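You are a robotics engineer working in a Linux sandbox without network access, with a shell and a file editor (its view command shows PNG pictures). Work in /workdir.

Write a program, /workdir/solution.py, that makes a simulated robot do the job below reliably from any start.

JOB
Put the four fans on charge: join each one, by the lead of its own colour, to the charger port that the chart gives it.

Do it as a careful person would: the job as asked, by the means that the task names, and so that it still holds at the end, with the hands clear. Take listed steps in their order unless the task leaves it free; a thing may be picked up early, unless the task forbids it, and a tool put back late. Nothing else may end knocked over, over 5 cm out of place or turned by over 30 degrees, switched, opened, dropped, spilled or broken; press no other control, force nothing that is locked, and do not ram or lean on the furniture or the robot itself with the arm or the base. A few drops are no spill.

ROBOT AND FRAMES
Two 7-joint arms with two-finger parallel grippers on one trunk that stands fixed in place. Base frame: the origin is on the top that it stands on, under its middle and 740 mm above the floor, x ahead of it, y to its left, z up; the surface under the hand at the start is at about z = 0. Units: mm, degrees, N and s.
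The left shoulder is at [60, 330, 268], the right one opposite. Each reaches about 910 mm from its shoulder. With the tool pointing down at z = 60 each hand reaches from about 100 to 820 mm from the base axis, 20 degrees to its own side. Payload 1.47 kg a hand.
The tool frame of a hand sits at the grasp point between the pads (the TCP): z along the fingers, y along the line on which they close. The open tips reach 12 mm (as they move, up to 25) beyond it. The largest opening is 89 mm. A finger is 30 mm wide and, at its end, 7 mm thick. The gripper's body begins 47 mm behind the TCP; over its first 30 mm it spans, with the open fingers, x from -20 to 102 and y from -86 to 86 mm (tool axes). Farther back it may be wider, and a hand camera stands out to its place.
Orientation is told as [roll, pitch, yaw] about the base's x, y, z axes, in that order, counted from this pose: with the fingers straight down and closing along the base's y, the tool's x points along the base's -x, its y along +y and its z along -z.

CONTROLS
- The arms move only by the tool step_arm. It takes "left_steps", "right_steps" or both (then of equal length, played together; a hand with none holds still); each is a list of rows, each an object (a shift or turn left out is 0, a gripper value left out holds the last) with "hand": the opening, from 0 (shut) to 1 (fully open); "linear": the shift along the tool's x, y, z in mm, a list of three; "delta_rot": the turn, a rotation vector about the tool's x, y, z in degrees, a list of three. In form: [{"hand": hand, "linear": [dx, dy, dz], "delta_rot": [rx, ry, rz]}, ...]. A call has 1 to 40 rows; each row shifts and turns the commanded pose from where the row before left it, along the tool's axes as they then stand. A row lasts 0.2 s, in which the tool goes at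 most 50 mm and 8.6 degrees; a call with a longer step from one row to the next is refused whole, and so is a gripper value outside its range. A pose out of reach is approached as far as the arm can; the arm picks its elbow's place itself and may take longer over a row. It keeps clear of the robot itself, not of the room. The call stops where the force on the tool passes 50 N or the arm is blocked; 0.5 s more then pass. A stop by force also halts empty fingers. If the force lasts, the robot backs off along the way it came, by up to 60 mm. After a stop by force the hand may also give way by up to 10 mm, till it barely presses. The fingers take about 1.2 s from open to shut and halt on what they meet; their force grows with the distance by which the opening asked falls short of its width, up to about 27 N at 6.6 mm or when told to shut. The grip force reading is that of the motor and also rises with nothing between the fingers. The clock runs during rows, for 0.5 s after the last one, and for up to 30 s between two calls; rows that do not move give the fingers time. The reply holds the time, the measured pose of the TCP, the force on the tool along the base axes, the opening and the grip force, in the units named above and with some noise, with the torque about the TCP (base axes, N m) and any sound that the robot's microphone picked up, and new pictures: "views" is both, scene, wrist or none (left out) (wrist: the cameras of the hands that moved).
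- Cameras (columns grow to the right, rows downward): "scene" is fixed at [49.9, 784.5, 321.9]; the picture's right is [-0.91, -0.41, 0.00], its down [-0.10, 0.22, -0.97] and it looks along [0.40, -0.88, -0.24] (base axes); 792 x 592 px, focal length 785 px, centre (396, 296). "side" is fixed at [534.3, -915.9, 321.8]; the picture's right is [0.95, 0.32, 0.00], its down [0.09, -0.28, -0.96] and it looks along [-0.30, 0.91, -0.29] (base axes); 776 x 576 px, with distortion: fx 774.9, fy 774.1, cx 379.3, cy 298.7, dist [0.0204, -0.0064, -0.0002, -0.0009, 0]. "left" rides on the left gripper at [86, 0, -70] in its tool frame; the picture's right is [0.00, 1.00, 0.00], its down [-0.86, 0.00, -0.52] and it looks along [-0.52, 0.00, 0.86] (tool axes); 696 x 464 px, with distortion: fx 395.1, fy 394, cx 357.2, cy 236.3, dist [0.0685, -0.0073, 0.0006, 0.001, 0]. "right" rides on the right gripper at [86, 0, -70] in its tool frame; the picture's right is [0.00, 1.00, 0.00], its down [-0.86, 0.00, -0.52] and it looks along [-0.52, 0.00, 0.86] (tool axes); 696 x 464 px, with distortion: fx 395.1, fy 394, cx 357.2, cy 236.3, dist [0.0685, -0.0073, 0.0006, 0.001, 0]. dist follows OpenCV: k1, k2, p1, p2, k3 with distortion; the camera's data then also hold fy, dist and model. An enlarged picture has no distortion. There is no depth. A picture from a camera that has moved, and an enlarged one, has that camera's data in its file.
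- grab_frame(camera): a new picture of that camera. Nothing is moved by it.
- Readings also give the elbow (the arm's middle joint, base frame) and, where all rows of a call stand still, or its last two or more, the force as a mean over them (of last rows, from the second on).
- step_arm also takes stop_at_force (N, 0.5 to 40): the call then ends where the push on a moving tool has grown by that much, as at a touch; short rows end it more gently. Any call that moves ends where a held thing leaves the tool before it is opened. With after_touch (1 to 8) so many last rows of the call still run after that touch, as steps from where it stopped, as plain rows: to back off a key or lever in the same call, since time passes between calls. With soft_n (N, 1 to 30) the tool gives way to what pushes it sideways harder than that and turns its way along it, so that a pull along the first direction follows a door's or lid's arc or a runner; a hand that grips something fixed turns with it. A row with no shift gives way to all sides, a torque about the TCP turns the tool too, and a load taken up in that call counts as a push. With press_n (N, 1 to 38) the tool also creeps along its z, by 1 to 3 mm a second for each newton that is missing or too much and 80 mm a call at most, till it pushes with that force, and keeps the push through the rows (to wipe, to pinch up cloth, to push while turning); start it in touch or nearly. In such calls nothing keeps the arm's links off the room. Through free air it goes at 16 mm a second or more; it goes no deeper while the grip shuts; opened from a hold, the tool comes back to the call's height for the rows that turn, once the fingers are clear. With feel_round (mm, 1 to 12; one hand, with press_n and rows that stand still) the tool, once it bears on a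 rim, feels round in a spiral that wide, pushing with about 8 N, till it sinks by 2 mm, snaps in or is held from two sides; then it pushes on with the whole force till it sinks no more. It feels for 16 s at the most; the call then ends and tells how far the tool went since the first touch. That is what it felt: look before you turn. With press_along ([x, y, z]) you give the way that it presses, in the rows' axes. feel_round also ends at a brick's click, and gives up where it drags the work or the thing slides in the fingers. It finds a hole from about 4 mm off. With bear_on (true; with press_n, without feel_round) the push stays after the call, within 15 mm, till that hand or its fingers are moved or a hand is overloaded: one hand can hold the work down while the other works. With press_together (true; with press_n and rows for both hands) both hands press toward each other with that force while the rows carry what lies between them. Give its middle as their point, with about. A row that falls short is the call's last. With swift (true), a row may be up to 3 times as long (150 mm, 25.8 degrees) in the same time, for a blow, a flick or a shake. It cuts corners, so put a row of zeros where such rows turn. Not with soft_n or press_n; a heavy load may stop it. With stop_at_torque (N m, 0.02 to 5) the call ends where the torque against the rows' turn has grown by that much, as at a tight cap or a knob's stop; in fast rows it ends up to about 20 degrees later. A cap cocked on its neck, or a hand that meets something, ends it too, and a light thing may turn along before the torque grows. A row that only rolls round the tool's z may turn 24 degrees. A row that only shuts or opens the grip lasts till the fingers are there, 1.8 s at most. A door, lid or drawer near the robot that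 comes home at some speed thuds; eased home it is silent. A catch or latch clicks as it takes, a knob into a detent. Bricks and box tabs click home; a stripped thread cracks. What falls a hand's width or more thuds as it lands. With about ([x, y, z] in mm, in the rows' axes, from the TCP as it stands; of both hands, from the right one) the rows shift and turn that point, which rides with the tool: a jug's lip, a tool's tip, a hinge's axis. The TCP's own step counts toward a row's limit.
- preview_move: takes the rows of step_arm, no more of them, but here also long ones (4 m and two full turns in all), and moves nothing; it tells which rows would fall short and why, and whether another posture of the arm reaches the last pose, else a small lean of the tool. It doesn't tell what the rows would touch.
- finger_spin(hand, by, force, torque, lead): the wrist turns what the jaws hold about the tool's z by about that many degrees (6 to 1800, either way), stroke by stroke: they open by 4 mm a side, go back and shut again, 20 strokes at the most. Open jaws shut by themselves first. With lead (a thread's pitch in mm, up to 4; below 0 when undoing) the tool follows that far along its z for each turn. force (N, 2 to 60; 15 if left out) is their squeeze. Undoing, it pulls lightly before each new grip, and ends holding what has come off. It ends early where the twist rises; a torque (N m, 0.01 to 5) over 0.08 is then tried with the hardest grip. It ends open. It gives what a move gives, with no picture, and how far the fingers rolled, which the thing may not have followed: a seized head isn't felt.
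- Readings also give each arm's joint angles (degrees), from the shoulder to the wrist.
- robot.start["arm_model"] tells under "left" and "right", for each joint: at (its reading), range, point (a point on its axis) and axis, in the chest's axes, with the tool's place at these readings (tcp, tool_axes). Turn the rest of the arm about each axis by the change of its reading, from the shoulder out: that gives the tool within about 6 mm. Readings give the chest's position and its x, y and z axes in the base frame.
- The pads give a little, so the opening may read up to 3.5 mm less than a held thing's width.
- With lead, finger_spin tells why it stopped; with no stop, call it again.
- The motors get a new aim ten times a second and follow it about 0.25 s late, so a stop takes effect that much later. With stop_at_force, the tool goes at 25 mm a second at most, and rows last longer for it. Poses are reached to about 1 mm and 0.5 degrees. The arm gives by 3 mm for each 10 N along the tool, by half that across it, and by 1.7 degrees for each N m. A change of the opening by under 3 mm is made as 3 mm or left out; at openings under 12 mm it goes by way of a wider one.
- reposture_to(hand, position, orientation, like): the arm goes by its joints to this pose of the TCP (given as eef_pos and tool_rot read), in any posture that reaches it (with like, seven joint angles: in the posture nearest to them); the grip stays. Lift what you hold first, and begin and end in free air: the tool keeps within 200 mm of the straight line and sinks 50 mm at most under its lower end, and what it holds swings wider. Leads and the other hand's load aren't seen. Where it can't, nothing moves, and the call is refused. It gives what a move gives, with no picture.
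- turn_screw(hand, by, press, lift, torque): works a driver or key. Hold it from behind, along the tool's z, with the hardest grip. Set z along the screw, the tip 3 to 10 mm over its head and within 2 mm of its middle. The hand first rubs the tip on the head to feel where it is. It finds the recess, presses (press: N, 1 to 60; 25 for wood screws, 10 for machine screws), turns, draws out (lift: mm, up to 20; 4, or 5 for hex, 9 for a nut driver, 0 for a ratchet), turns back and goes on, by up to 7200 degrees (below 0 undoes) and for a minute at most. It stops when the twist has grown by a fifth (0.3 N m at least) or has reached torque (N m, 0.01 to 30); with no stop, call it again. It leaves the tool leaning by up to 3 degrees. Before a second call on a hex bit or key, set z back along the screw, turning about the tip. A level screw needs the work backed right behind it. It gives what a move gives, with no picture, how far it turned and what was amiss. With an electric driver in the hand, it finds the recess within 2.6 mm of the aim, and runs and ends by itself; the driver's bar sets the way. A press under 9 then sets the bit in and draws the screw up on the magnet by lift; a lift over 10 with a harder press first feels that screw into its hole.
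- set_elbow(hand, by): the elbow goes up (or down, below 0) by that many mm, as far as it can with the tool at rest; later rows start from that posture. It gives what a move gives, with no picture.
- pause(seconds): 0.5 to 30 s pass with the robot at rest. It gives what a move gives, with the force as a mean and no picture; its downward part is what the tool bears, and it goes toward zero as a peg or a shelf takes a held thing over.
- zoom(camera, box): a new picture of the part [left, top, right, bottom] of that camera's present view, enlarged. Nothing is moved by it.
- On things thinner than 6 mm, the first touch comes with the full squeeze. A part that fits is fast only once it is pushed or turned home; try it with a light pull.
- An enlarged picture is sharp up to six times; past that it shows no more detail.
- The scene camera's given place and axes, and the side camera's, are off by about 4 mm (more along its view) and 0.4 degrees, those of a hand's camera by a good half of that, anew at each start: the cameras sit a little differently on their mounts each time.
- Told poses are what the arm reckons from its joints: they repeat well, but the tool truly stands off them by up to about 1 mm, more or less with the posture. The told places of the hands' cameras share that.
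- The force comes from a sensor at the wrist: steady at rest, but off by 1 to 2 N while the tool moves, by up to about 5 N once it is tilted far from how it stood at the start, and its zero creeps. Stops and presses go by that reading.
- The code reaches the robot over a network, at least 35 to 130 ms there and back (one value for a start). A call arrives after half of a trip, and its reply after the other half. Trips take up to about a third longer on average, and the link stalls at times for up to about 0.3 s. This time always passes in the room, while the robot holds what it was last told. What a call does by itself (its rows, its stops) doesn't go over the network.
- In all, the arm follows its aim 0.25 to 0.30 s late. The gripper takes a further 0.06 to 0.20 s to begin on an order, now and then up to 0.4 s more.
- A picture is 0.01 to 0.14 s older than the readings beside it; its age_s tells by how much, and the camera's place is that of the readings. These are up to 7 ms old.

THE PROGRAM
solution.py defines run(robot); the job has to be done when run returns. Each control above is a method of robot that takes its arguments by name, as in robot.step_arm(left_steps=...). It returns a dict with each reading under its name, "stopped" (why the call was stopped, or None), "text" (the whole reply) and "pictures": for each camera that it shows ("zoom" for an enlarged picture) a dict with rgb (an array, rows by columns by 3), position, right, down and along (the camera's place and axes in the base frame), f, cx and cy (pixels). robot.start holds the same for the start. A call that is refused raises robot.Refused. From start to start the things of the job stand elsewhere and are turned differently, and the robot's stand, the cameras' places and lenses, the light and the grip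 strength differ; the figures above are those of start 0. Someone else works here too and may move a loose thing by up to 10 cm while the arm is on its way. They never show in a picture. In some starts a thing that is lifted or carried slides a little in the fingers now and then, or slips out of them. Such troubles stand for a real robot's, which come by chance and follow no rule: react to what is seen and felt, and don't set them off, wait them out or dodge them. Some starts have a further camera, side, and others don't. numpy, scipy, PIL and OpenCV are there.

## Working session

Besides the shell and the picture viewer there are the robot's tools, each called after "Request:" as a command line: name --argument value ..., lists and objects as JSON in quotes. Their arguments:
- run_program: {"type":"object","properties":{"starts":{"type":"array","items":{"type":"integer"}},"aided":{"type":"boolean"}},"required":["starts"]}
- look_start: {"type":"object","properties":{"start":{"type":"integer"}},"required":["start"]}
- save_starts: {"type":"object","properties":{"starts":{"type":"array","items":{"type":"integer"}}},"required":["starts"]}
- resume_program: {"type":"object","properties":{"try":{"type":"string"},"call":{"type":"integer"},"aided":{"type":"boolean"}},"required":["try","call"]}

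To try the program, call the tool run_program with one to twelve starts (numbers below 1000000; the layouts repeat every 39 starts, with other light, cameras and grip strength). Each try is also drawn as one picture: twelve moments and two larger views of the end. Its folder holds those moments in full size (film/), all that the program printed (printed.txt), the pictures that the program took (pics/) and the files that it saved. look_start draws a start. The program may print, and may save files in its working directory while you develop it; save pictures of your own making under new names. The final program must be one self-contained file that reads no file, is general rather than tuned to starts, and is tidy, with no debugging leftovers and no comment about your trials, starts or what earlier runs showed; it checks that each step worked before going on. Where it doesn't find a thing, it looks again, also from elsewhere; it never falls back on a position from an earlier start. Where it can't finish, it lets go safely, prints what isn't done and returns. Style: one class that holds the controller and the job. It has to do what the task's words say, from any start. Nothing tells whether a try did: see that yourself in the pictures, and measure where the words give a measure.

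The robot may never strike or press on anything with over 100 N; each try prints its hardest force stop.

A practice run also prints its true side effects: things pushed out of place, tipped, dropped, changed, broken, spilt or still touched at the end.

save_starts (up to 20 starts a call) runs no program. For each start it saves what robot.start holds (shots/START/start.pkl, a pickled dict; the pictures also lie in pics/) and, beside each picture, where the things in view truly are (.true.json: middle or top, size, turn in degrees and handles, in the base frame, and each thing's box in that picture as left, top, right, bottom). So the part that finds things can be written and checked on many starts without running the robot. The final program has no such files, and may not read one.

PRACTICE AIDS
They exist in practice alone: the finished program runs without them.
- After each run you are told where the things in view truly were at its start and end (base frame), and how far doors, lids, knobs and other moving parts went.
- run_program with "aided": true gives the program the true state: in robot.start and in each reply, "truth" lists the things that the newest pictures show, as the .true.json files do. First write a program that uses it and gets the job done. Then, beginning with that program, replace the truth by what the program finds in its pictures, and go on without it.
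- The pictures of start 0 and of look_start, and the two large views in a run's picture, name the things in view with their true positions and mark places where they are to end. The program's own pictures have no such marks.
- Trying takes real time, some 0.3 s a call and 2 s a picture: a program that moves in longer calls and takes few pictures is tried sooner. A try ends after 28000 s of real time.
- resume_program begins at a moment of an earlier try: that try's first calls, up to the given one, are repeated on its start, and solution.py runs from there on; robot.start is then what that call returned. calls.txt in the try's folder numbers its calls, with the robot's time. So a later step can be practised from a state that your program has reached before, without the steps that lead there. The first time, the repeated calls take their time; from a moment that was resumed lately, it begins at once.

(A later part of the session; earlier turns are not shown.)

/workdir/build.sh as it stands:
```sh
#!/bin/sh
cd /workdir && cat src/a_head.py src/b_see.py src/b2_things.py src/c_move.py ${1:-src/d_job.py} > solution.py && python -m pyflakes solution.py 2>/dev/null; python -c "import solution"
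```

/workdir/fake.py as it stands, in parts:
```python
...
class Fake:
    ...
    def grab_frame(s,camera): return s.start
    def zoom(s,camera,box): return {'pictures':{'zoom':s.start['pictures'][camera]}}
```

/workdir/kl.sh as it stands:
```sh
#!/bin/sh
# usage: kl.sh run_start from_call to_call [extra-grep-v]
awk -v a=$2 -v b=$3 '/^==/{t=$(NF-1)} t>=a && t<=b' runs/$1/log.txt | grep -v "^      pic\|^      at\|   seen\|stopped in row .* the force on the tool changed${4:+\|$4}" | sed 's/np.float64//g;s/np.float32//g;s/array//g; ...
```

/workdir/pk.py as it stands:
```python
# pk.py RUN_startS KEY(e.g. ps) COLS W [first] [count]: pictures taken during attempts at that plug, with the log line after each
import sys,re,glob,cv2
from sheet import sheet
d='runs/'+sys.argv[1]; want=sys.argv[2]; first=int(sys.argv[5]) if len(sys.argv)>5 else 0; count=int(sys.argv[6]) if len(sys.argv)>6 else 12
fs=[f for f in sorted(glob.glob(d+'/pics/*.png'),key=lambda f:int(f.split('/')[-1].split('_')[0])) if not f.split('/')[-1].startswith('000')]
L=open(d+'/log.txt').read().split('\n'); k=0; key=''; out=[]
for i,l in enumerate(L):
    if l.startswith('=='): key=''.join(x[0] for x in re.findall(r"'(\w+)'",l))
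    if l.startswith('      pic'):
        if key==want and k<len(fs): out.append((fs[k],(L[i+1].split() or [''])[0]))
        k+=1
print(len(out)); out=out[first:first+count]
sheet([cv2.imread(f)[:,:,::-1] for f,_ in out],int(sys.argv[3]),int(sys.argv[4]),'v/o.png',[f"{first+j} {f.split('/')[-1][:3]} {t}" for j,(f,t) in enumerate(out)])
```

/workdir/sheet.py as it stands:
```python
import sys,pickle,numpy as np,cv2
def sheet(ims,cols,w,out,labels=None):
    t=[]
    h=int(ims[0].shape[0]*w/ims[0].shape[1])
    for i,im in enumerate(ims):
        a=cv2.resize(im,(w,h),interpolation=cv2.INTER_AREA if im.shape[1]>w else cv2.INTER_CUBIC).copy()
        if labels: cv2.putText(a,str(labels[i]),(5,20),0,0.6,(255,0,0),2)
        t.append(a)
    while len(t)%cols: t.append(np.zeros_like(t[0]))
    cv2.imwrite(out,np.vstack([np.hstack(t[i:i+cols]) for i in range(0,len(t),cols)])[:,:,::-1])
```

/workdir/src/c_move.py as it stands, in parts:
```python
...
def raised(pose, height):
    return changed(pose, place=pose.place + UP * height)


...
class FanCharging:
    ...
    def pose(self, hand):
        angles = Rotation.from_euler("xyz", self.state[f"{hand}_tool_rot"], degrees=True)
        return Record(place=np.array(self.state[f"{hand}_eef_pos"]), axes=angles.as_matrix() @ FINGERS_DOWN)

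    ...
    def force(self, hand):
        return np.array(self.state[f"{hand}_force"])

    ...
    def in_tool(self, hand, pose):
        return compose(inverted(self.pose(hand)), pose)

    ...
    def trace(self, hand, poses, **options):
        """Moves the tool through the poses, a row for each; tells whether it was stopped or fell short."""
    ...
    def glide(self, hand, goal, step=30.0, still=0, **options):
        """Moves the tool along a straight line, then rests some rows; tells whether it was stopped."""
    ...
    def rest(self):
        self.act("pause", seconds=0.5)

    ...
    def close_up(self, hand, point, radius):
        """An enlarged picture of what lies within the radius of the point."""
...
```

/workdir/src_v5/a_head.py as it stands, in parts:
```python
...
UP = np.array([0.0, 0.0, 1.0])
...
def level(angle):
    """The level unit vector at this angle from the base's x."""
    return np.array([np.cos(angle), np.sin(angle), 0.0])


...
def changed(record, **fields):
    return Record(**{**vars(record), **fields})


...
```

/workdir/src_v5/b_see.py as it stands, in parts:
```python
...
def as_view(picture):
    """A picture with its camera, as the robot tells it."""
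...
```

View /workdir/v/o.png

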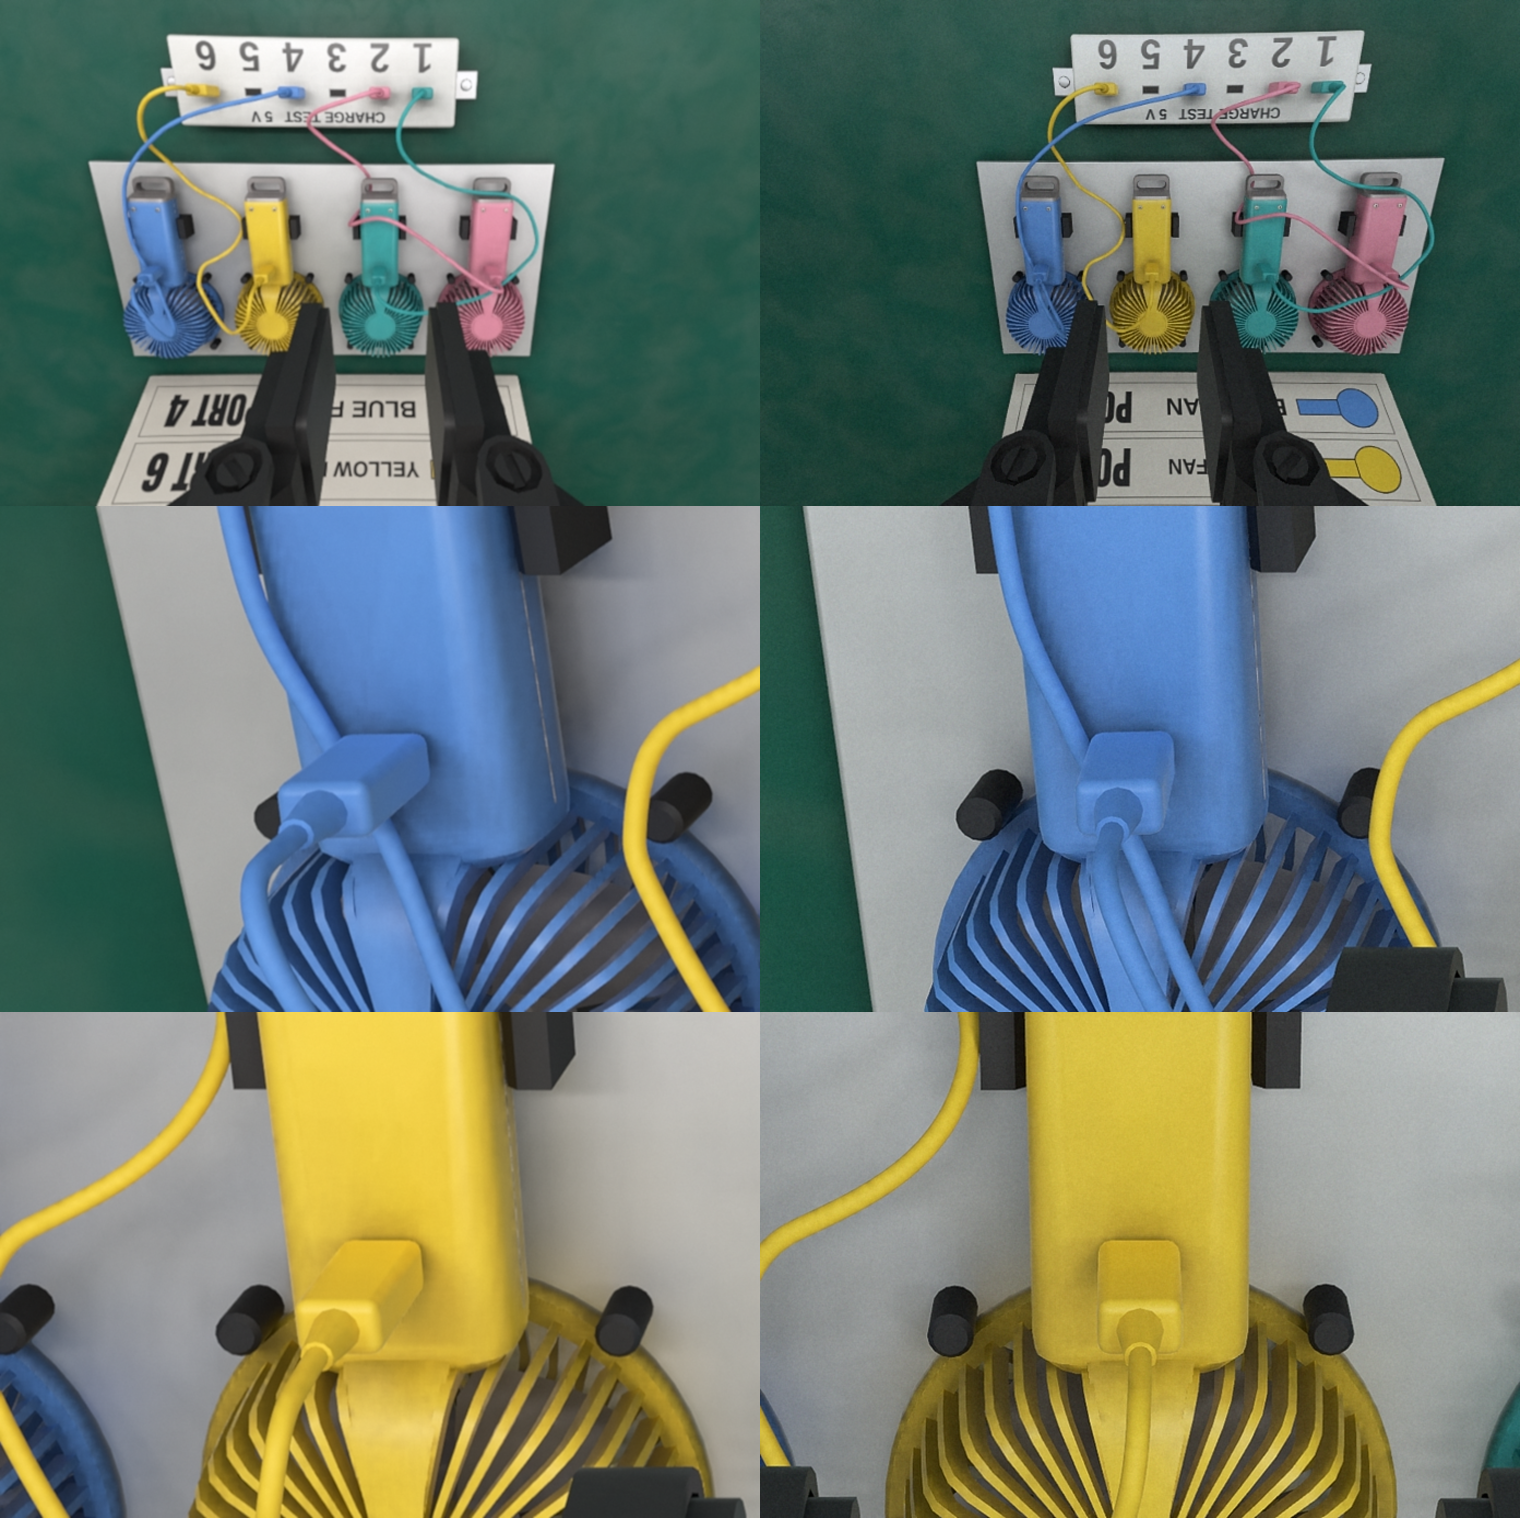

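```bash
cd /workdir; python pk.py 020_start3 bs 3 520 0 9; grep -h "pushed.*True" runs/020_*/log.txt runs/017_*/log.txt | sed 's/[][]/ /g' | awk '{print $(NF-1)}' | sort -n | tr '\n' ' '; echo; grep "pushed.*True" runs/020_*/log.txt runs/017_*/log.txt | sed 's/[][]/ /g' | awk '$(NF-1)>0.9' | sed 's/  */ /g'
```

```text
7
-3.72 -1.7 -1.66 -1.65 -1.51 -1.44 -1.3 -1.25 -1.22 -1.18 -1.14 -1.04 -1.04 -1.02 -1.01 -0.95 -0.94 -0.94 -0.93 -0.93 -0.91 -0.9 -0.89 -0.88 -0.88 -0.87 -0.87 -0.87 -0.86 -0.86 -0.85 -0.85 -0.82 -0.81 -0.78 -0.77 -0.75 -0.73 -0.72 -0.71 -0.71 -0.67 -0.66 -0.64 -0.64 -0.64 -0.63 -0.62 -0.61 -0.61 -0.6 -0.6 -0.59 -0.59 -0.56 -0.56 -0.55 -0.55 -0.54 -0.51 -0.5 -0.49 -0.48 -0.47 -0.45 -0.44 -0.44 -0.44 -0.43 -0.43 -0.43 -0.42 -0.41 -0.4 -0.39 -0.39 -0.38 -0.37 -0.36 -0.36 -0.35 -0.35 -0.34 -0.34 -0.33 -0.32 -0.32 -0.31 -0.3 -0.27 -0.26 -0.26 -0.26 -0.24 -0.24 -0.22 -0.21 -0.19 -0.19 -0.17 -0.16 -0.15 -0.14 -0.13 -0.12 -0.09 -0.09 -0.08 -0.07 -0.04 -0.04 -0.04 -0.04 -0.02 -0.01 -0. 0.01 0.02 0.02 0.02 0.06 0.07 0.11 0.11 0.11 0.12 0.12 0.12 0.15 0.15 0.16 0.18 0.23 0.24 0.24 0.26 0.28 0.31 0.33 0.34 0.37 0.39 0.39 0.4 0.43 0.43 0.44 0.45 0.48 0.5 0.57 0.57 0.6 0.64 0.68 0.68 0.68 0.69 0.72 0.81 0.87 0.88 0.94 0.98 1.06 1.06 1.17 1.3 1.38 1.42 1.44 1.49 1.94 1.95 1.98 
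runs/020_start2/log.txt: pushed 0. -1.2 True -1.05 1.56 13.4 -7.73 -0.71 0.33 1.17 -0.2
runs/020_start3/log.txt: pushed 0. -0.13 True -0.19 1.4 16.0 -5.96 -0.59 0.33 1.44 0.3
runs/020_start5/log.txt: pushed 0. 0. True 0.52 1.55 13.0 -5.81 -1.12 1.15 1.49 -0.6
runs/020_start5/log.txt: pushed 0. -0.26 True -0.51 1.81 12.8 -7.8 0.18 0.47 1.3 1.0
runs/017_start16/log.txt: pushed 0. -0.67 True -0.4 1.57 18.4 -6.72 1.18 -0.09 1.98 0.7
runs/017_start21/log.txt: pushed 0. -0.01 True 0.52 1.75 20.5 -6.28 0.27 -1.12 1.42 0.1
runs/017_start22/log.txt: pushed 0. 0.51 True 0.5 1.73 11.6 -7.15 1. 0.09 1.95 -0.8
runs/017_start22/log.txt: pushed 0. 0.6 True 0.06 2.2 14.4 -8.14 0.55 0.45 1.06 -0.1
runs/017_start5/log.txt: pushed 0. -0.12 True 0.28 2.9 14.6 -8.04 0.19 -1.05 1.06 0.2
runs/017_start5/log.txt: pushed 0. 2.07 True -0.56 1.28 26.1 -7.36 2.05 0.27 1.94 1.4
runs/017_start5/log.txt: pushed 0. 0.03 True 0.77 3.39 13.2 -8.16 0.15 0.19 0.94 -1.1
runs/017_start8/log.txt: pushed 0. -0.6 True -0.73 1.58 12.6 -7.82 -0.99 -0.33 1.38 0.8
runs/017_start8/log.txt: pushed 0. -0.28 True -0.28 1.56 13.3 -8.12 0.54 0.12 0.98 0.1
```

View /workdir/v/o.png

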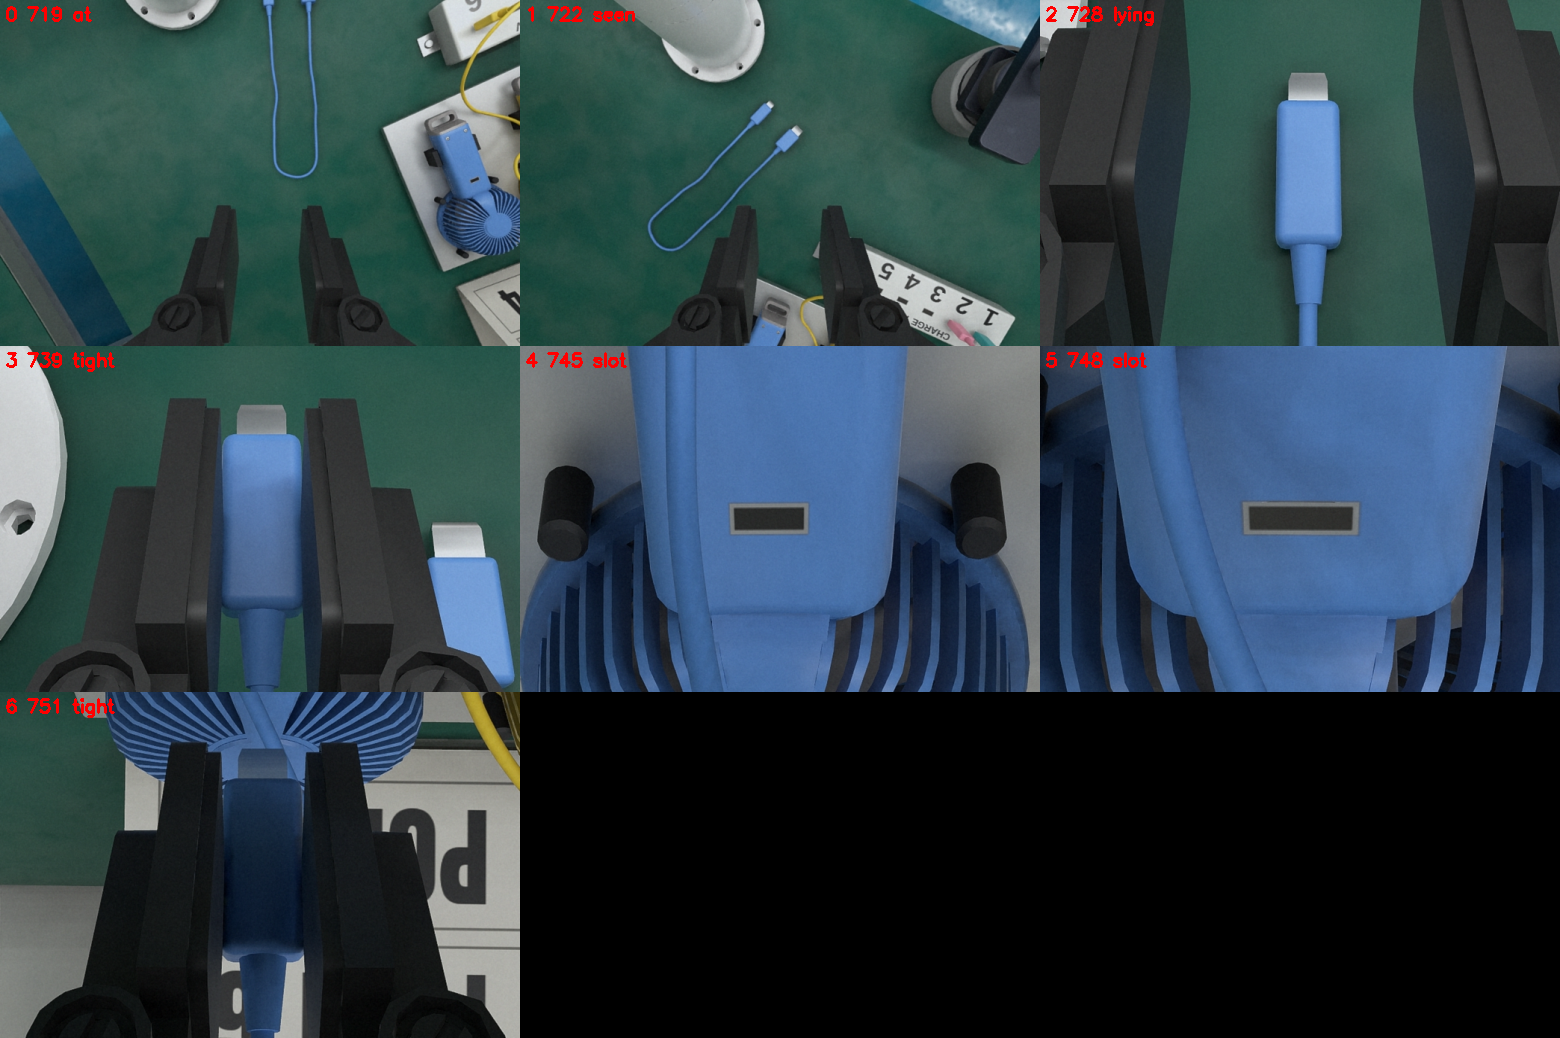

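```bash
cd /workdir; python pk.py 020_start3 ys 5 330 5 15; cp v/o.png v/o1.png; python pk.py 020_start13 ts 5 330 4 15; ./kl.sh 020_start13 41 42 "feed\|   push \|plan" | head -50
```

```text
25
25
```

View /workdir/v/o1.png

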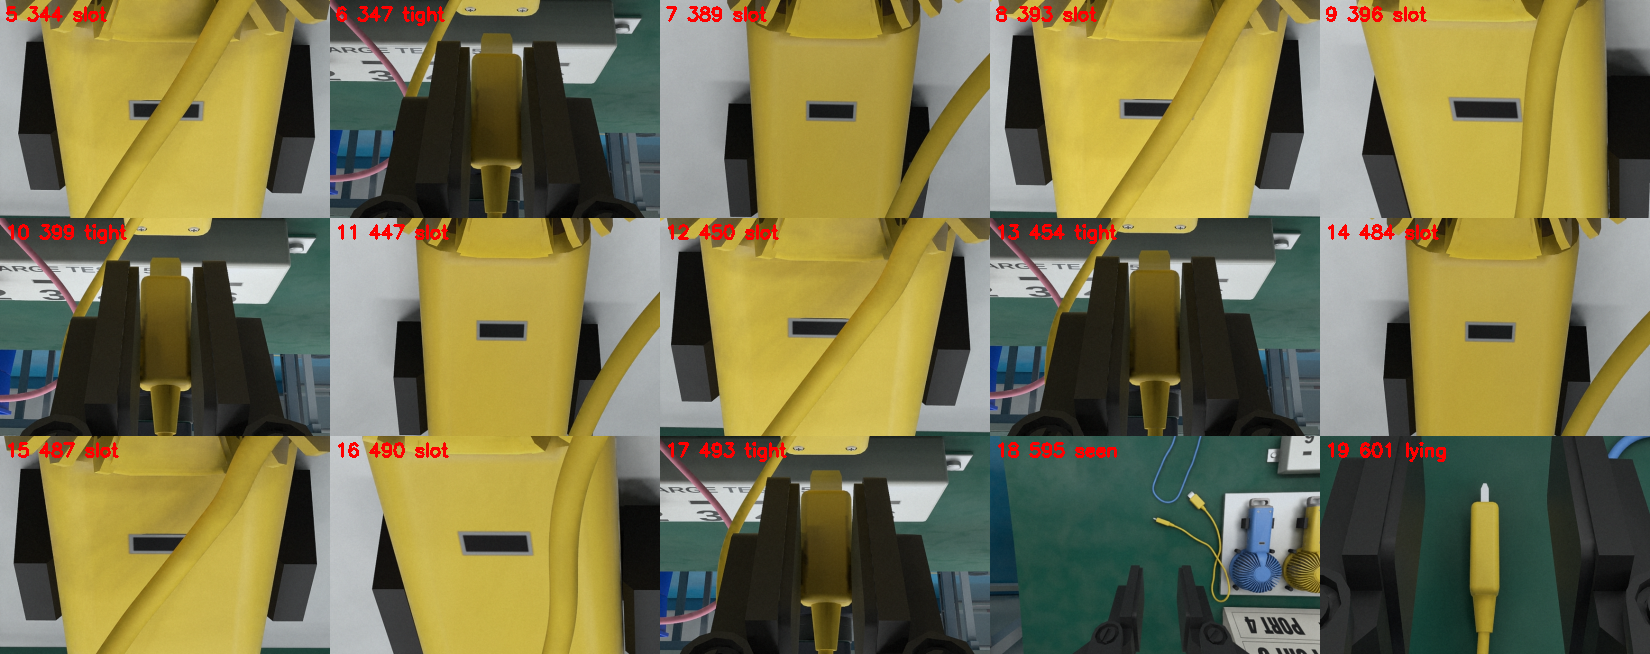

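View /workdir/v/o.png

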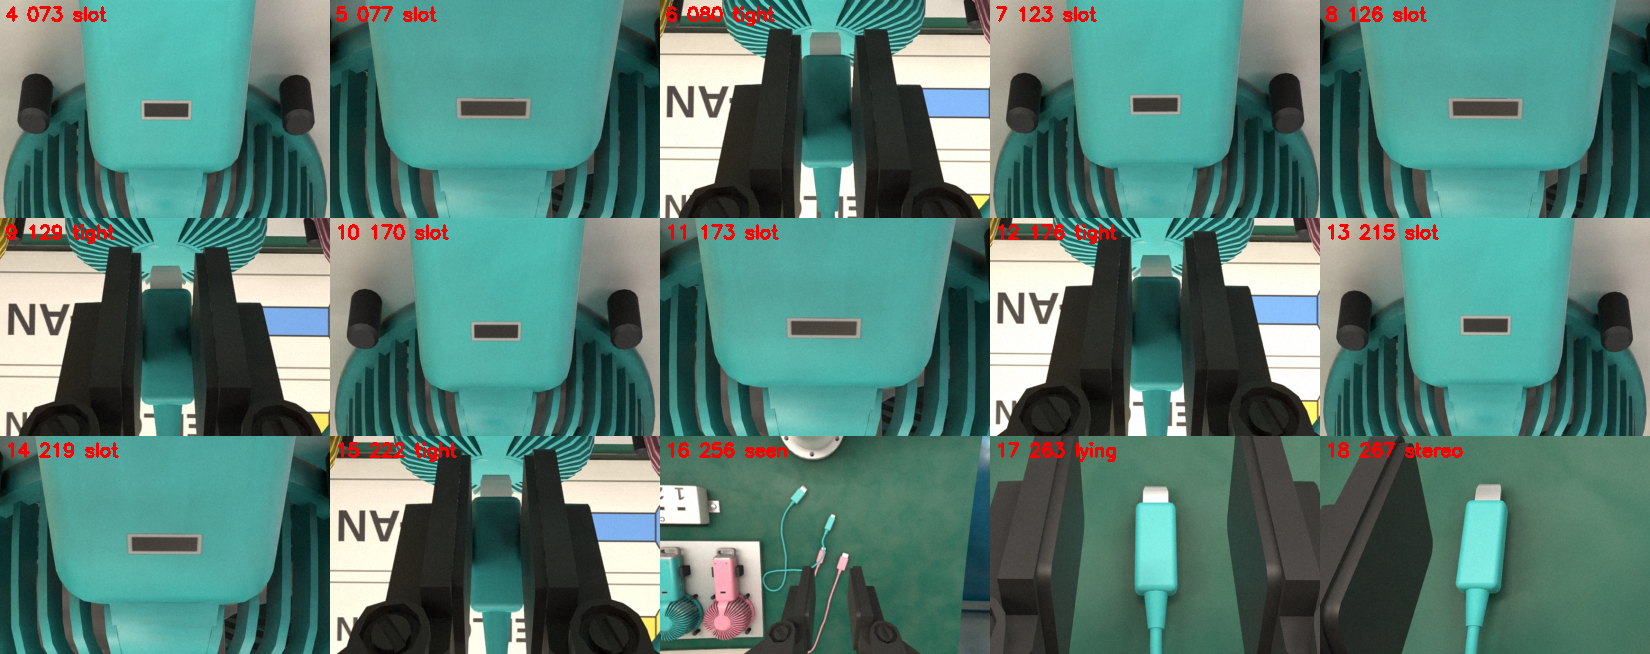

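```bash
cd /workdir; ./kl.sh 020_start13 40 42 "slot" | head -120; ./kl.sh 020_start18 415 417 "slot" | head -70
```

```text
== ('teal', 'small') 27 40.9 12.11
 plan left 27.0 1.37 [ 136. -52. -102. 141. -28. 103. -141.] [116. -38. -59. 146. -67. 62. -83.]
 lying True 1.0 [150.06 274.25 4.47]
 stereo [ 0.34 -1.08] -0.37 (0, 5.0)
 close small True [150.11 274.3 4.5 ] 141.3 0.0 1.0
 touch [-0.24 -0.43 -0.71] [0.1 0.3 0.8]
 shut [-0.04 -0.23 0.79] [-0.1 0.4 1.1] 12.9
 tight [-0.86 0.22 -0.02] 0.55 (([-15.19, 0.18, -3.94]), 102)
 socket [381.72 53.47 42.14] False
 tight [ 0.65 -0.38 -0.02] 0.33 (([-15.94, 0.1 , -3.43]), 12)
 push [0. 0.] [-0.17 0.21 12.09]
 feed 2.0 [-0.37 -0.59 10.59] [0.1 0.3 0.2] 
 feed 2.0 [-0.37 0.31 8.29] [-0.1 0. 0.3] 
 feed 1.0 [-0.17 0.21 7.69] [-0.1 -0.1 1.5] 
 feed 1.0 [-0.17 0.01 6.99] [-0.8 0.6 3.1] 
 feed 1.0 [-0.27 -0.19 6.19] [0. 0.4 4.7] 
 feed 1.0 [-0.27 -0.39 5.79] [-0.6 1.3 6.3] 
 feed 1.0 [-0.07 -0.59 5.29] [-1.7 1.4 9.3] 
 feed 2.0 [ 0.13 -1.09 4.19] [-0.9 2.1 11.5] 
 feed 2.0 [ 1.23 -1.49 3.59] [-1.4 3.4 16.4] 
 feed 2.0 [ 1.83 -1.59 2.69] [ 0. 2.6 18.3] 
 feed 2.0 [ 2.03 -1.39 0.49] [-0.1 2.1 20.1] 
 feed 2.0 [ 2.33 -1.49 -0.61] [ 0.6 2.1 22.9] 
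 feed -4.0 [ 0.53 0.31 -0.31] [ 3.1 -3.1 6. ] 
 feed -2.0 [0.13 0.71 0.09] [ 1.4 -3. 1.5] 
 feed -2.0 [-0.07 1.41 1.69] [ 1.4 -1.9 0.1] 
 feed -2.0 [-0.37 1.61 2.49] [ 0.3 -0.2 -1.3] 
 feed -2.0 [-0.17 1.51 4.79] [ 0.1 0.2 -0.2] 
 feed -2.0 [-0.17 1.71 7.49] [ 0.1 0.2 -0.2] 
 feed -2.0 [-0.07 1.61 9.09] [-0.1 0.3 0. ] 
 pushed [0. 0.] False 0.97 1.8 22.9 -7.11 [-0.07 1.61 9.09] 0.0
 sweep -135.15 28.0 30.0 False 1.0 [-21.67 -20.59 0.69] [ 0. -0.1 0. ]
 sweep 134.85 30.0 30.0 False 1.0 [-20.97 20.81 1.39] [-0.1 -0.3 -0.3]
 socket [380.25 53.64 42.15] False
 tight [-4.57 -0.16 -0.02] 0.41 (([-14.65, 0.38, -3.19]), 11)
 push [0. 0.] [ 0.73 0.13 12.36]
 feed 2.0 [ 1.03 0.43 10.36] [ 0. -0.1 -0.4] 
 feed 2.0 [0.83 0.43 8.66] [ 0. 0.1 -0.2] 
 feed 1.0 [1.23 0.53 7.96] [0.2 0.3 0.4] 
 feed 1.0 [1.13 0.13 7.26] [-0.4 0.2 1.8] 
 feed 1.0 [ 1.13 -0.67 6.26] [-1. 1.4 4.4] 
 feed 1.0 [ 1.03 -0.47 6.26] [ 0.4 -0.8 3.2] 
 feed 1.0 [ 0.93 -0.67 5.46] [-1.9 1.7 9. ] 
 feed 2.0 [ 1.93 -1.07 4.06] [-2.3 3.3 14.6] 
 feed 2.0 [ 2.13 -1.07 3.86] [-1.6 2.5 16.1] 
 feed 2.0 [ 2.63 -1.17 3.16] [-0.6 3.9 21.2] 
 feed -4.0 [ 1.23 -0.07 3.76] [ 3.6 -3.8 2.4] 
 feed -2.0 [1.13 1.03 4.86] [ 2.6 -1.6 1.3] 
 feed -2.0 [0.63 2.13 6.16] [0.6 0.2 1.1] 
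 feed -2.0 [1.03 1.83 7.16] [ 0. 0.2 -0.5] 
 feed -2.0 [1.23 1.83 9.16] [ 0.1 -0.1 -0.5] 
 pushed [0. 0.] False 0.68 1.38 21.2 -3.34 [1.23 1.83 9.16] -0.5
 sweep 90.25 30.0 30.0 True 0.46 [ 0.33 29.73 0.86] [-0.1 -0.2 -0.2]
 sweep -179.75 16.0 30.0 True 0.36 [2.13 0.03 0.76] [-0.5 -0.2 0.2]
 socket [382.22 53.75 42.58] False
 tight [-0.5 0.08 -0.02] 0.29 (([-15.92, 0.01, -3.2 ]), 6)
 push [0. 0.] [-0.03 0.28 11.82]
 feed 2.0 [ 0.37 0.18 10.12] [0.1 0.1 0. ] 
 feed 2.0 [0.27 0.48 8.12] [ 0.2 -0.1 0.2] 
 feed 1.0 [0.17 0.38 7.12] [-0.1 0. 0. ] 
 feed 1.0 [ 0.27 -0.02 6.22] [-0.2 -0.4 1.1] 
 feed 1.0 [ 0.47 -0.22 5.52] [-0.9 0.3 2.7] 
 feed 1.0 [ 0.37 -0.32 5.32] [0.5 0. 3.4] 
 feed 1.0 [ 0.17 -0.52 4.52] [-0.5 1.2 6.1] 
 feed 1.0 [-0.03 -0.82 3.82] [-3.1 1.9 10. ] 
 feed 2.0 [ 0.47 -0.92 2.52] [-2.7 2.9 13.6] 
 feed 2.0 [ 0.77 -1.12 2.22] [-2.6 4. 17. ] 
 feed 2.0 [ 1.67 -1.12 1.32] [-0.9 2.5 19.5] 
 feed 2.0 [ 1.77 -1.22 1.22] [-4.1 5.5 28.8] 
 feed -4.0 [-0.53 -0.32 1.52] [ 2.4 -2.6 8.1] 
 feed -2.43 [-1.43 0.38 1.72] [ 2.4 -3.9 1. ] 
 feed -2.0 [-1.83 0.88 2.72] [ 1.5 -2.7 -0.1] 
 feed -2.0 [-1.63 1.38 3.82] [-0.1 -1.6 -0.1] 
 feed -2.0 [-1.43 1.58 5.62] [0.2 0.4 0.2] 
 feed -2.0 [-1.63 1.28 8.12] [ 0.2 0.4 -0.1] 
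 pushed [0. 0.] False -0.67 1.47 28.8 -5.28 [-1.63 1.28 8.12] -0.1
 sweep 134.9 28.0 30.0 True -0.98 [-21.23 21.68 -1.68] [-0.2 -0.4 0. ]
 sweep -135.1 28.0 30.0 True -0.98 [-1.13 -0.72 -0.48] [ 0.4 -0.5 0.3]
 socket [380.83 53.6 42.14] False
 tight [-1.79 0.13 -0.01] 0.39 (([-15.05, -0.48, -2.83]), 7)
 push [0. 0.] [ 0.08 -0.28 13.16]
 feed 2.0 [ 0.18 0.22 10.76] [0.1 0. 0. ] 
 feed 2.0 [0.38 0.12 8.56] [ 0.4 0. -0.1] 
 feed 1.0 [ 0.28 -0.18 7.96] [ 0. -0.3 1.3] 
 feed 1.0 [ 0.58 -0.18 7.16] [-0.3 0.7 2.5] 
 feed 1.0 [ 0.68 -0.58 6.66] [-1.2 0.8 3.6] 
 feed 1.0 [ 0.48 -0.78 5.96] [-1.5 0.5 6.9] 
 feed 1.0 [ 0.48 -0.98 5.46] [-2.2 1.8 9.5] 
 feed 2.0 [ 0.58 -0.98 4.16] [-1.8 2.5 13. ] 
 feed 2.0 [ 1.28 -1.08 3.56] [-0.4 1.1 16.1] 
 feed 2.0 [ 1.48 -1.38 3.46] [-4.3 6.7 28.9] 
 feed -4.0 [ 0.08 -0.48 3.66] [ 2.5 -2.5 3.9] 
 feed -2.0 [-0.22 -0.18 4.26] [ 3. -3.3 0.6] 
 feed -2.0 [-0.22 0.52 5.56] [ 2. -1.9 -0.1] 
 feed -2.0 [-0.12 0.62 7.56] [1.4 0.4 0.2] 
 feed -2.0 [-0.12 0.72 9.26] [ 0.2 0. -0.1] 
 pushed [0. 0.] False 1.0 1.55 28.9 -3.04 [-0.12 0.72 9.26] -0.1
SETBACK ('teal', 'small') something lay on its socket
 spots [1.25]
 lay [236.84 364.79 4.5 ] 160.0 [260.68 356.31 95.5 ]
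 laid [0.52 0.49 0. ] [ 0.1 -0.1 0.1]
== ('yellow', 'small') 296 415.7 36.86
 plan right 32.0 1.42 [ 56. 43. -49. 106. 17. 104. 158.] [ 47. 35. -21. 78. 25. 99. 22.]
 lying True 1.0 [ 335.86 -265.32 4.49]
 stereo [-0.52 0.08] 0.06 (0, 5.0)
 close small True [ 335.78 -265.35 4.5 ] -163.69 -0.0 1.0
 touch [-0.11 0.48 -0.67] [-0.5 1.2 0.4]
 shut [-0.21 0.38 1.33] [-1. 1. 0.2] 13.2
 tight [ 0.24 -0.36 -0.02] 0.67 (([-15.96, 0.46, -0.13]), 91)
 socket [431.88 -2.35 42.12] False
 tight [-0.09 -0.08 0. ] 0.69 (([-16.19, -0.18, 0.1 ]), 0)
 push [0. 1.2] [ 0.65 0.16 12.85]
 feed 2.0 [ 0.45 0.36 10.55] [0. 0. 0.1] 
 feed 2.0 [0.25 0.06 8.55] [-0.1 0.1 0.1] 
 feed 1.0 [ 0.65 -0.14 7.75] [0.4 0.3 0.5] 
 feed 1.0 [0.75 0.36 7.05] [-0.1 0.2 1.8] 
 feed 1.0 [0.85 0.36 6.15] [-0.5 -0.3 3.6] 
 feed 1.0 [0.95 0.46 5.75] [-1.1 -0.5 4.7] 
 feed 1.0 [0.95 0.56 5.65] [-1.2 -0.6 5.2] 
 feed 1.0 [0.85 0.36 5.55] [0.5 0.3 6.2] 
 feed 1.0 [0.95 0.56 5.25] [-0.8 -1.1 8.5] 
 feed 2.0 [1.25 0.36 4.95] [-1.2 -1. 11.9] 
 feed 2.0 [1.35 0.06 3.65] [-1.4 -1.3 12.7] 
 feed 2.0 [ 1.95 -0.24 3.05] [-0.5 -1.6 14.8] 
 feed 2.0 [ 2.35 -0.14 2.55] [-1. -1.9 17. ] 
 feed 2.0 [ 2.35 -0.04 1.85] [-2.8 -1.7 20.6] 
 feed 2.0 [ 2.25 -0.04 1.75] [-2.6 -2.6 23.6] 
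 feed -4.0 [ 2.05 -0.14 1.85] [ 1.1 1.1 14.6] 
 feed -4.0 [ 1.15 -0.84 1.85] [2.7 1.9 6.6] 
 feed -2.0 [ 0.95 -0.84 1.85] [1.9 0.9 3.5] 
 feed -2.0 [ 0.45 -0.84 1.75] [1.7 2.1 0.3] 
 feed -2.0 [ 0.15 -0.64 2.15] [ 1.1 0.9 -1.7] 
 feed -2.0 [ 0.55 -0.84 5.05] [ 1.7 -0.1 -1.7] 
 feed -2.0 [ 0.85 -0.74 6.65] [ 1.6 0.4 -2.1] 
 feed -2.0 [ 1.15 -0.54 9.45] [ 1. 0.2 -1.2] 
 pushed [0. 1.2] False 0.45 1.5 23.6 -4.75 [ 1.15 -0.54 9.45] -1.2
 feed 1.5 [ 1.25 -0.54 7.75] [ 0.6 0.2 -1.2] 
 feed 1.5 [ 1.15 -0.74 6.35] [ 0.8 -0.1 -1.2] 
 feed 1.5 [ 1.25 -0.84 4.55] [ 0.1 0.2 -0.8] 
 feed 1.5 [ 1.25 -0.74 3.25] [ 0.1 0.1 -1. ] 
 feed 1.5 [ 1.05 -0.74 1.85] [-0.2 0. 0.1] 
 feed 1.5 [ 1.15 -0.74 1.85] [-0.8 -0.4 2.7] 
 feed 1.5 [ 1.35 -0.64 1.75] [-2. -1.3 6.7] 
 feed -2.01 [ 0.95 -0.94 1.85] [1.4 1.2 2.8] 
 feed -1.0 [ 0.95 -0.84 1.85] [0.1 0.4 0.8] 
 feed 1.5 [ 1.35 -0.74 4.75] [-0.7 -0.5 2.5] 
 feed 1.5 [ 1.55 -0.64 4.65] [-1.9 -1.5 6.9] 
 feed 1.5 [ 1.45 -0.84 4.75] [-0.4 -0.5 7.9] 
 # 378 step_arm ['heard: snap'] None
 feed 1.5 [ 1.35 -0.64 2.65] [-0.3 -0.2 8.2] SNAP
 feed -2.46 [ 1.15 -0.74 2.75] [0.8 0.6 4.1] 
 feed -1.23 [ 0.85 -0.84 2.75] [1.1 1.1 0.7] 
 depth 0.86 {'left': (-1.9836388482822687), 'right': (0.9946763901737562)}
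```

```bash
cd /workdir; cat exp.sh; cat exp1.py | head -60; awk '$1>=692 && $1<=716' runs/020_start3/calls.txt | cut -c1-150; head -5 runs/020_start3/calls.txt | cut -c1-200; awk '/^== \(.blue., .small/{f=1} f' runs/020_start3/log.txt | grep -v feed | head -32 | cut -c1-130
```

```text
#!/bin/sh
cd /workdir && cat src/d_job.py $1 > /tmp/job.py && ./build.sh /tmp/job.py

def run(robot):
    job=FanCharging(robot)
    T={t['name']:t for t in robot.start['truth']}
    f=[t for n,t in T.items() if n=='teal hand fan'][0]
    x0,yc=f['centre'][0]-10,f['centre'][1]-53
    for h in HANDS:
        job.look_at(h,np.array([250,SIDE[h]*380,0.]),400,[0,0.8,-0.8])
    job.furniture=[prism([x0+9,yc,0],[106,220,55]),prism([x0-170,yc,0],[36,142,30]),prism([x0+470,0,0],[100,2000,2000]),prism([x0+290,yc+24,0],[160,211,265])]
    for h in HANDS:
        s=SIDE[h]
        if h=='left':
            job.look_at(h,np.array([330,0,0.]),450,[0,-0.8*s])
            job.look_at(h,np.array([x0+230,yc+24,190.]),440,[0],np.radians(58))
        c=np.array([x0-80,yc,35.])
        job.look_at(h,c,270,[0,-0.4*s])
        job.look_at(h,c,300,[-1.57*s],np.radians(25))
        job.look_at(h,c-[40,0,0],230,[np.pi],np.radians(45))
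        for c in (['pink','teal'] if h=='left' else ['yellow','blue']):
            for z in ('large','small'):
                t=T[f'{z} {c} plug'];P=np.array(t['centre'])
                if (z=='large')==(c in('pink','yellow')):
                    v=job.look_at(h,P,190,[np.radians(t['yaw']+90)],np.radians(-10))
                    print(t['name'],v is not None)
                    if v is not None: job.close_up(h,P,36)
        job.look_at(h,np.array([250,SIDE[h]*380,0.]),400,[0,0.8,-0.8])
692 998.5 s zoom
693 999.5 s step_arm
694 1000.6 s pause
695 1000.8 s zoom
696 1003.2 s step_arm
697 1004.4 s step_arm
698 1005.7 s step_arm
699 1007.0 s step_arm
700 1008.2 s step_arm
701 1009.5 s step_arm
702 1010.7 s step_arm
703 1012.0 s step_arm
704 1013.2 s step_arm
705 1014.5 s step_arm
706 1015.8 s step_arm
707 1017.0 s step_arm
708 1018.3 s step_arm
709 1019.6 s step_arm
710 1020.8 s step_arm
711 1022.1 s step_arm
712 1023.3 s step_arm
713 1024.6 s step_arm
714 1025.9 s step_arm
715 1027.3 s step_arm
716 1028.6 s step_arm
1 1.8 s reposture_to
2 2.8 s reposture_to
3 4.6 s reposture_to
4 5.7 s pause
5 5.8 s grab_frame
== ('blue', 'small') 658 948.7 74.33
      at 659 right 950.6 [ 259. -167.  283.] [ 92. -43. -24. 140. -33.  96. -87.] 3.0 [-0.1  0.7 -1.4]
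      at 660 right 952.1 [ 311. -292.  312.] [  64.  -43.  -41.  127.  -15.  102. -123.] 1.0 [-0.1  0.9 -1. ]
      at 661 right 953.2 [ 326. -327.  299.] [  58.  -40.  -48.  126.  -12.  100. -134.] 1.0 [-0.2  0.6 -0.9]
      pic 663 right cam [279.932, -306.176, 395.406] [[0.419741, 0.898688, 0.127193], [0.907643, -0.415351, -0.060564], [-0.001598
      at 664 right 958.1 [ 185. -171.  299.] [  74.  -40.  -23.  136.   -2.  101. -146.] 0.0 [ 0.   0.9 -0.9]
      pic 666 right cam [139.168, -193.195, 395.784] [[-0.418205, 0.899552, 0.126139], [0.908347, 0.41464, 0.054588], [-0.003197, 
   seen blue small True [ 115.57 -231.93    4.49] 159.54 [1.   0.53 0.63]
   seen blue large True [ 132.41 -186.86    4.5 ] 159.39 [0.59 1.   0.6 ]
   plan right 27.0 1.22 [  86.  -54.  -97.  158.  -18.   83. -127.] [110. -47. -63. 146. -74.  65. -89.]
      at 668 right 966.3 [ 165. -208.  257.] [  83.  -53.  -53.  146.    1.  101. -136.] 1.0 [ 0.   0.7 -0.6]
      at 669 right 967.9 [ 150. -236.  140.] [  85.  -55.  -87.  155.  -12.   90. -129.] 0.0 [ 0.8  0.8 -0.2]
      at 670 right 968.9 [ 146. -243.   96.] [  86.  -54.  -97.  158.  -18.   83. -127.] 0.0 [ 0.2  1.1 -0.2]
      pic 672 right cam [167.433, -252.112, 202.495] [[0.344769, 0.796125, -0.497313], [0.938688, -0.292132, 0.183096], [0.000486,
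   lying True 1.0 [ 115.52 -230.27    4.51]
   close small True [ 115.52 -230.27    4.51] 159.55 -0.02 1.0
      # 678 step_arm [] stopped in row 10 (right hand): the force on the tool changed by as much as was asked; the commanded pose 
   touch [ 0.26 -0.14 -0.63] [1.1 0.7 0.6]
   shut [-0.34  0.06  0.37] [ 0.6  0.8 -0.5] 12.9
      pic 683 right cam [167.058, -249.775, 202.897] [[0.34729, 0.794601, -0.497995], [0.937751, -0.296232, 0.181298], [-0.003462,
   tight [ 0.11 -0.03 -0.01] 0.65 (array([-16.12,   0.12,   0.54]), 90)
      at 684 right 988.7 [ 234. -197.  186.] [  93.  -58.  -64.  147.  -19.   87. -114.] 2.0 [ 0.3  0.9 -1.3]
      at 685 right 990.2 [ 340. -143.  221.] [101. -52. -48. 146. -50.  78. -99.] 3.0 [-0.5  0.8 -1.2]
      at 686 right 991.5 [ 410. -107.  185.] [110. -47. -63. 146. -74.  65. -89.] 4.0 [-0.3  0.5 -1.3]
      pic 689 right cam [303.011, -105.944, 207.314] [[0.015512, 0.530013, 0.847848], [0.999814, 0.001496, -0.019227], [-0.011459,
   slot (array([ 431.53, -108.79,   42.2 ]), np.float64(-0.2), np.float32(0.94), np.float64(1.0)) False
      pic 692 right cam [302.905, -107.969, 138.513] [[0.009321, 0.529999, 0.847947], [0.999872, 0.006098, -0.014802], [-0.013016,
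   slot (array([ 431.74, -108.84,   42.2 ]), np.float64(-0.0), np.float32(0.87), np.float64(1.0)) False
   socket [ 431.38 -108.81   42.44] False
      pic 695 right cam [302.604, -108.847, 136.479] [[0.00057, 0.522488, 0.852647], [0.999871, 0.013398, -0.008879], [-0.016063, 
   tight [-0.06 -0.16 -0.01] 0.36 (array([-15.98,   0.28,  -0.61]), 1)
   push [ 0.   -0.13] [ 0.21  0.33 13.14]
```

```bash
cd /workdir; cat > exp2.py <<'EOF'

class Mini(FanCharging):
    def __init__(self, robot, hand):
        self.robot, self.state, self.calls, self.truth, self.held, self.popped = robot, robot.start, 0, {}, None, False
        self.gains = {hand: np.ones(3, np.float32)}
        self.out_of_reach, self.known_seats = {hand: []}, {}
        self.rest()
        self.lens = {hand: self.in_tool(hand, as_view(robot.grab_frame(camera=hand)["pictures"][hand]))}

def run(robot):
    h='right'; job=Mini(robot,h); S=np.array([431.4,-108.8,42.4])
    base=raised(job.pose(h),-40)
    def at(z,x=0,y=0,pic=True):
        job.glide(h,changed(base,place=base.place+[x,y,z]),step=8,still=2,stop_at_force=5)
        if pic: job.close_up(h,S,20); print(z,x,y,job.force(h))
    for z in (25,17,12.5,9): at(z)
    # stir
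    poses=[changed(base,place=base.place+level(a)*min(9,2+a*2.5)+UP*8) for a in np.arange(0,9.5,0.4)]
    print(job.trace(h,poses+[raised(base,8)],stop_at_force=4))
    at(12.5)
    poses=[changed(base,place=base.place+level(a)*np.array([9,16,0])*min(1,0.2+a*0.3)+UP*8) for a in np.arange(0,9.5,0.3)]
    print(job.trace(h,poses+[raised(base,8)],stop_at_force=4))
    at(12.5)
    at(110); at(40); at(12.5)
    at(110,pic=False); at(110,0,-70,False); at(14,0,-70,False); at(12.5)
EOF
./exp.sh exp2.py
```

```text
(no output)
```

Request:
resume_program --try "020_start3" --call 694

```text
start 3: the program ran to its end; ended at 1065 s after 37 calls; force stops 0; side effects: cr blue lead c is still touched; picture: runs/021_start3/film.png
truly, at the start (base frame, mm): pink charging lead middle [349.0, 504.0, 2.0]; large pink plug middle [217.0, 487.0, 5.0], turned -72.0 degrees; small pink plug middle [233.0, 441.0, 5.0], turned -72.0 degrees; teal charging lead middle [343.0, 351.0, 2.0]; large teal plug middle [211.0, 335.0, 5.0], turned -73.0 degrees; small teal plug middle [227.0, 290.0, 5.0], turned -73.0 degrees; yellow charging lead middle [499.0, -245.0, 2.0]; large yellow plug middle [366.0, -239.0, 5.0], turned -82.0 degrees; small yellow plug middle [374.0, -287.0, 5.0], turned -82.0 degrees; blue charging lead middle [260.0, -259.0, 2.0]; large blue plug middle [146.0, -191.0, 5.0], turned -111.0 degrees; small blue plug middle [131.0, -236.0, 5.0], turned -111.0 degrees; blue hand fan middle [442.0, -109.0, 31.0], turned -90.0 degrees; yellow hand fan middle [442.0, -3.0, 31.0], turned -90.0 degrees; pink hand fan middle [442.0, 209.0, 31.0], turned -90.0 degrees; teal hand fan middle [442.0, 103.0, 31.0], turned -90.0 degrees
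truly, at the end (base frame, mm): pink charging lead middle [351.0, 103.0, 67.0]; large pink plug middle [272.0, 104.0, 45.0], turned 90.0 degrees; small pink plug middle [431.0, 209.0, 58.0], turned 89.0 degrees; teal charging lead middle [380.0, 172.0, 69.0]; large teal plug middle [272.0, 139.0, 46.0], turned 90.0 degrees; small teal plug middle [431.0, 103.0, 58.0], turned -90.0 degrees; yellow charging lead middle [386.0, -50.0, 57.0]; large yellow plug middle [272.0, -40.0, 46.0], turned 89.0 degrees; small yellow plug middle [430.0, -3.0, 58.0], turned -90.0 degrees; blue charging lead middle [370.0, -142.0, 37.0]; large blue plug middle [161.0, -185.0, 5.0], turned -79.0 degrees; small blue plug middle [432.0, -109.0, 71.0], turned -90.0 degrees; blue hand fan middle [443.0, -109.0, 31.0], turned -90.0 degrees; yellow hand fan middle [440.0, -3.0, 31.0], turned -90.0 degrees; teal hand fan middle [441.0, 104.0, 31.0], turned -90.0 degrees; port chart middle [671.0, 50.0, 133.0], turned -90.0 degrees
25 0 0 [-0.1  0.5 -1.3]
17 0 0 [-0.2  0.8 -1.2]
12.5 0 0 [-0.3  1.  -1.2]
9 0 0 [-0.6  0.5 -1.4]
False
12.5 0 0 [-0.3  0.6 -1.5]
False
12.5 0 0 [-0.4  0.6 -1.4]
110 0 0 [-0.4  0.5 -1.6]
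40 0 0 [-0.4  0.1 -1.3]
12.5 0 0 [-0.2  0.7 -1.2]
12.5 0 0 [ 0.   0.7 -1.3]
```

```bash
cd /workdir; ls runs/021_start3/pics | tail -30; cat > a_.py <<'EOF'
import glob,cv2,sys
from sheet import sheet
d='runs/'+sys.argv[1]
fs=[f for f in sorted(glob.glob(d+'/pics/*zoom.png'),key=lambda f:int(f.split('/')[-1].split('_')[0]))][-int(sys.argv[2]):]
sheet([cv2.imread(f)[:,:,::-1] for f in fs],4,400,'v/o.png',sys.argv[3].split(','))
EOF
python a_.py 021_start3 10 "25,17,12.5,9,stir9,stir16,110,40,12.5,sideways"
```

```text
753_right.json
753_right.png
757_zoom.json
757_zoom.png
760_zoom.json
760_zoom.png
763_zoom.json
763_zoom.png
766_zoom.json
766_zoom.png
770_zoom.json
770_zoom.png
774_zoom.json
774_zoom.png
777_zoom.json
777_zoom.png
780_zoom.json
780_zoom.png
783_zoom.json
783_zoom.png
790_zoom.json
790_zoom.png
```

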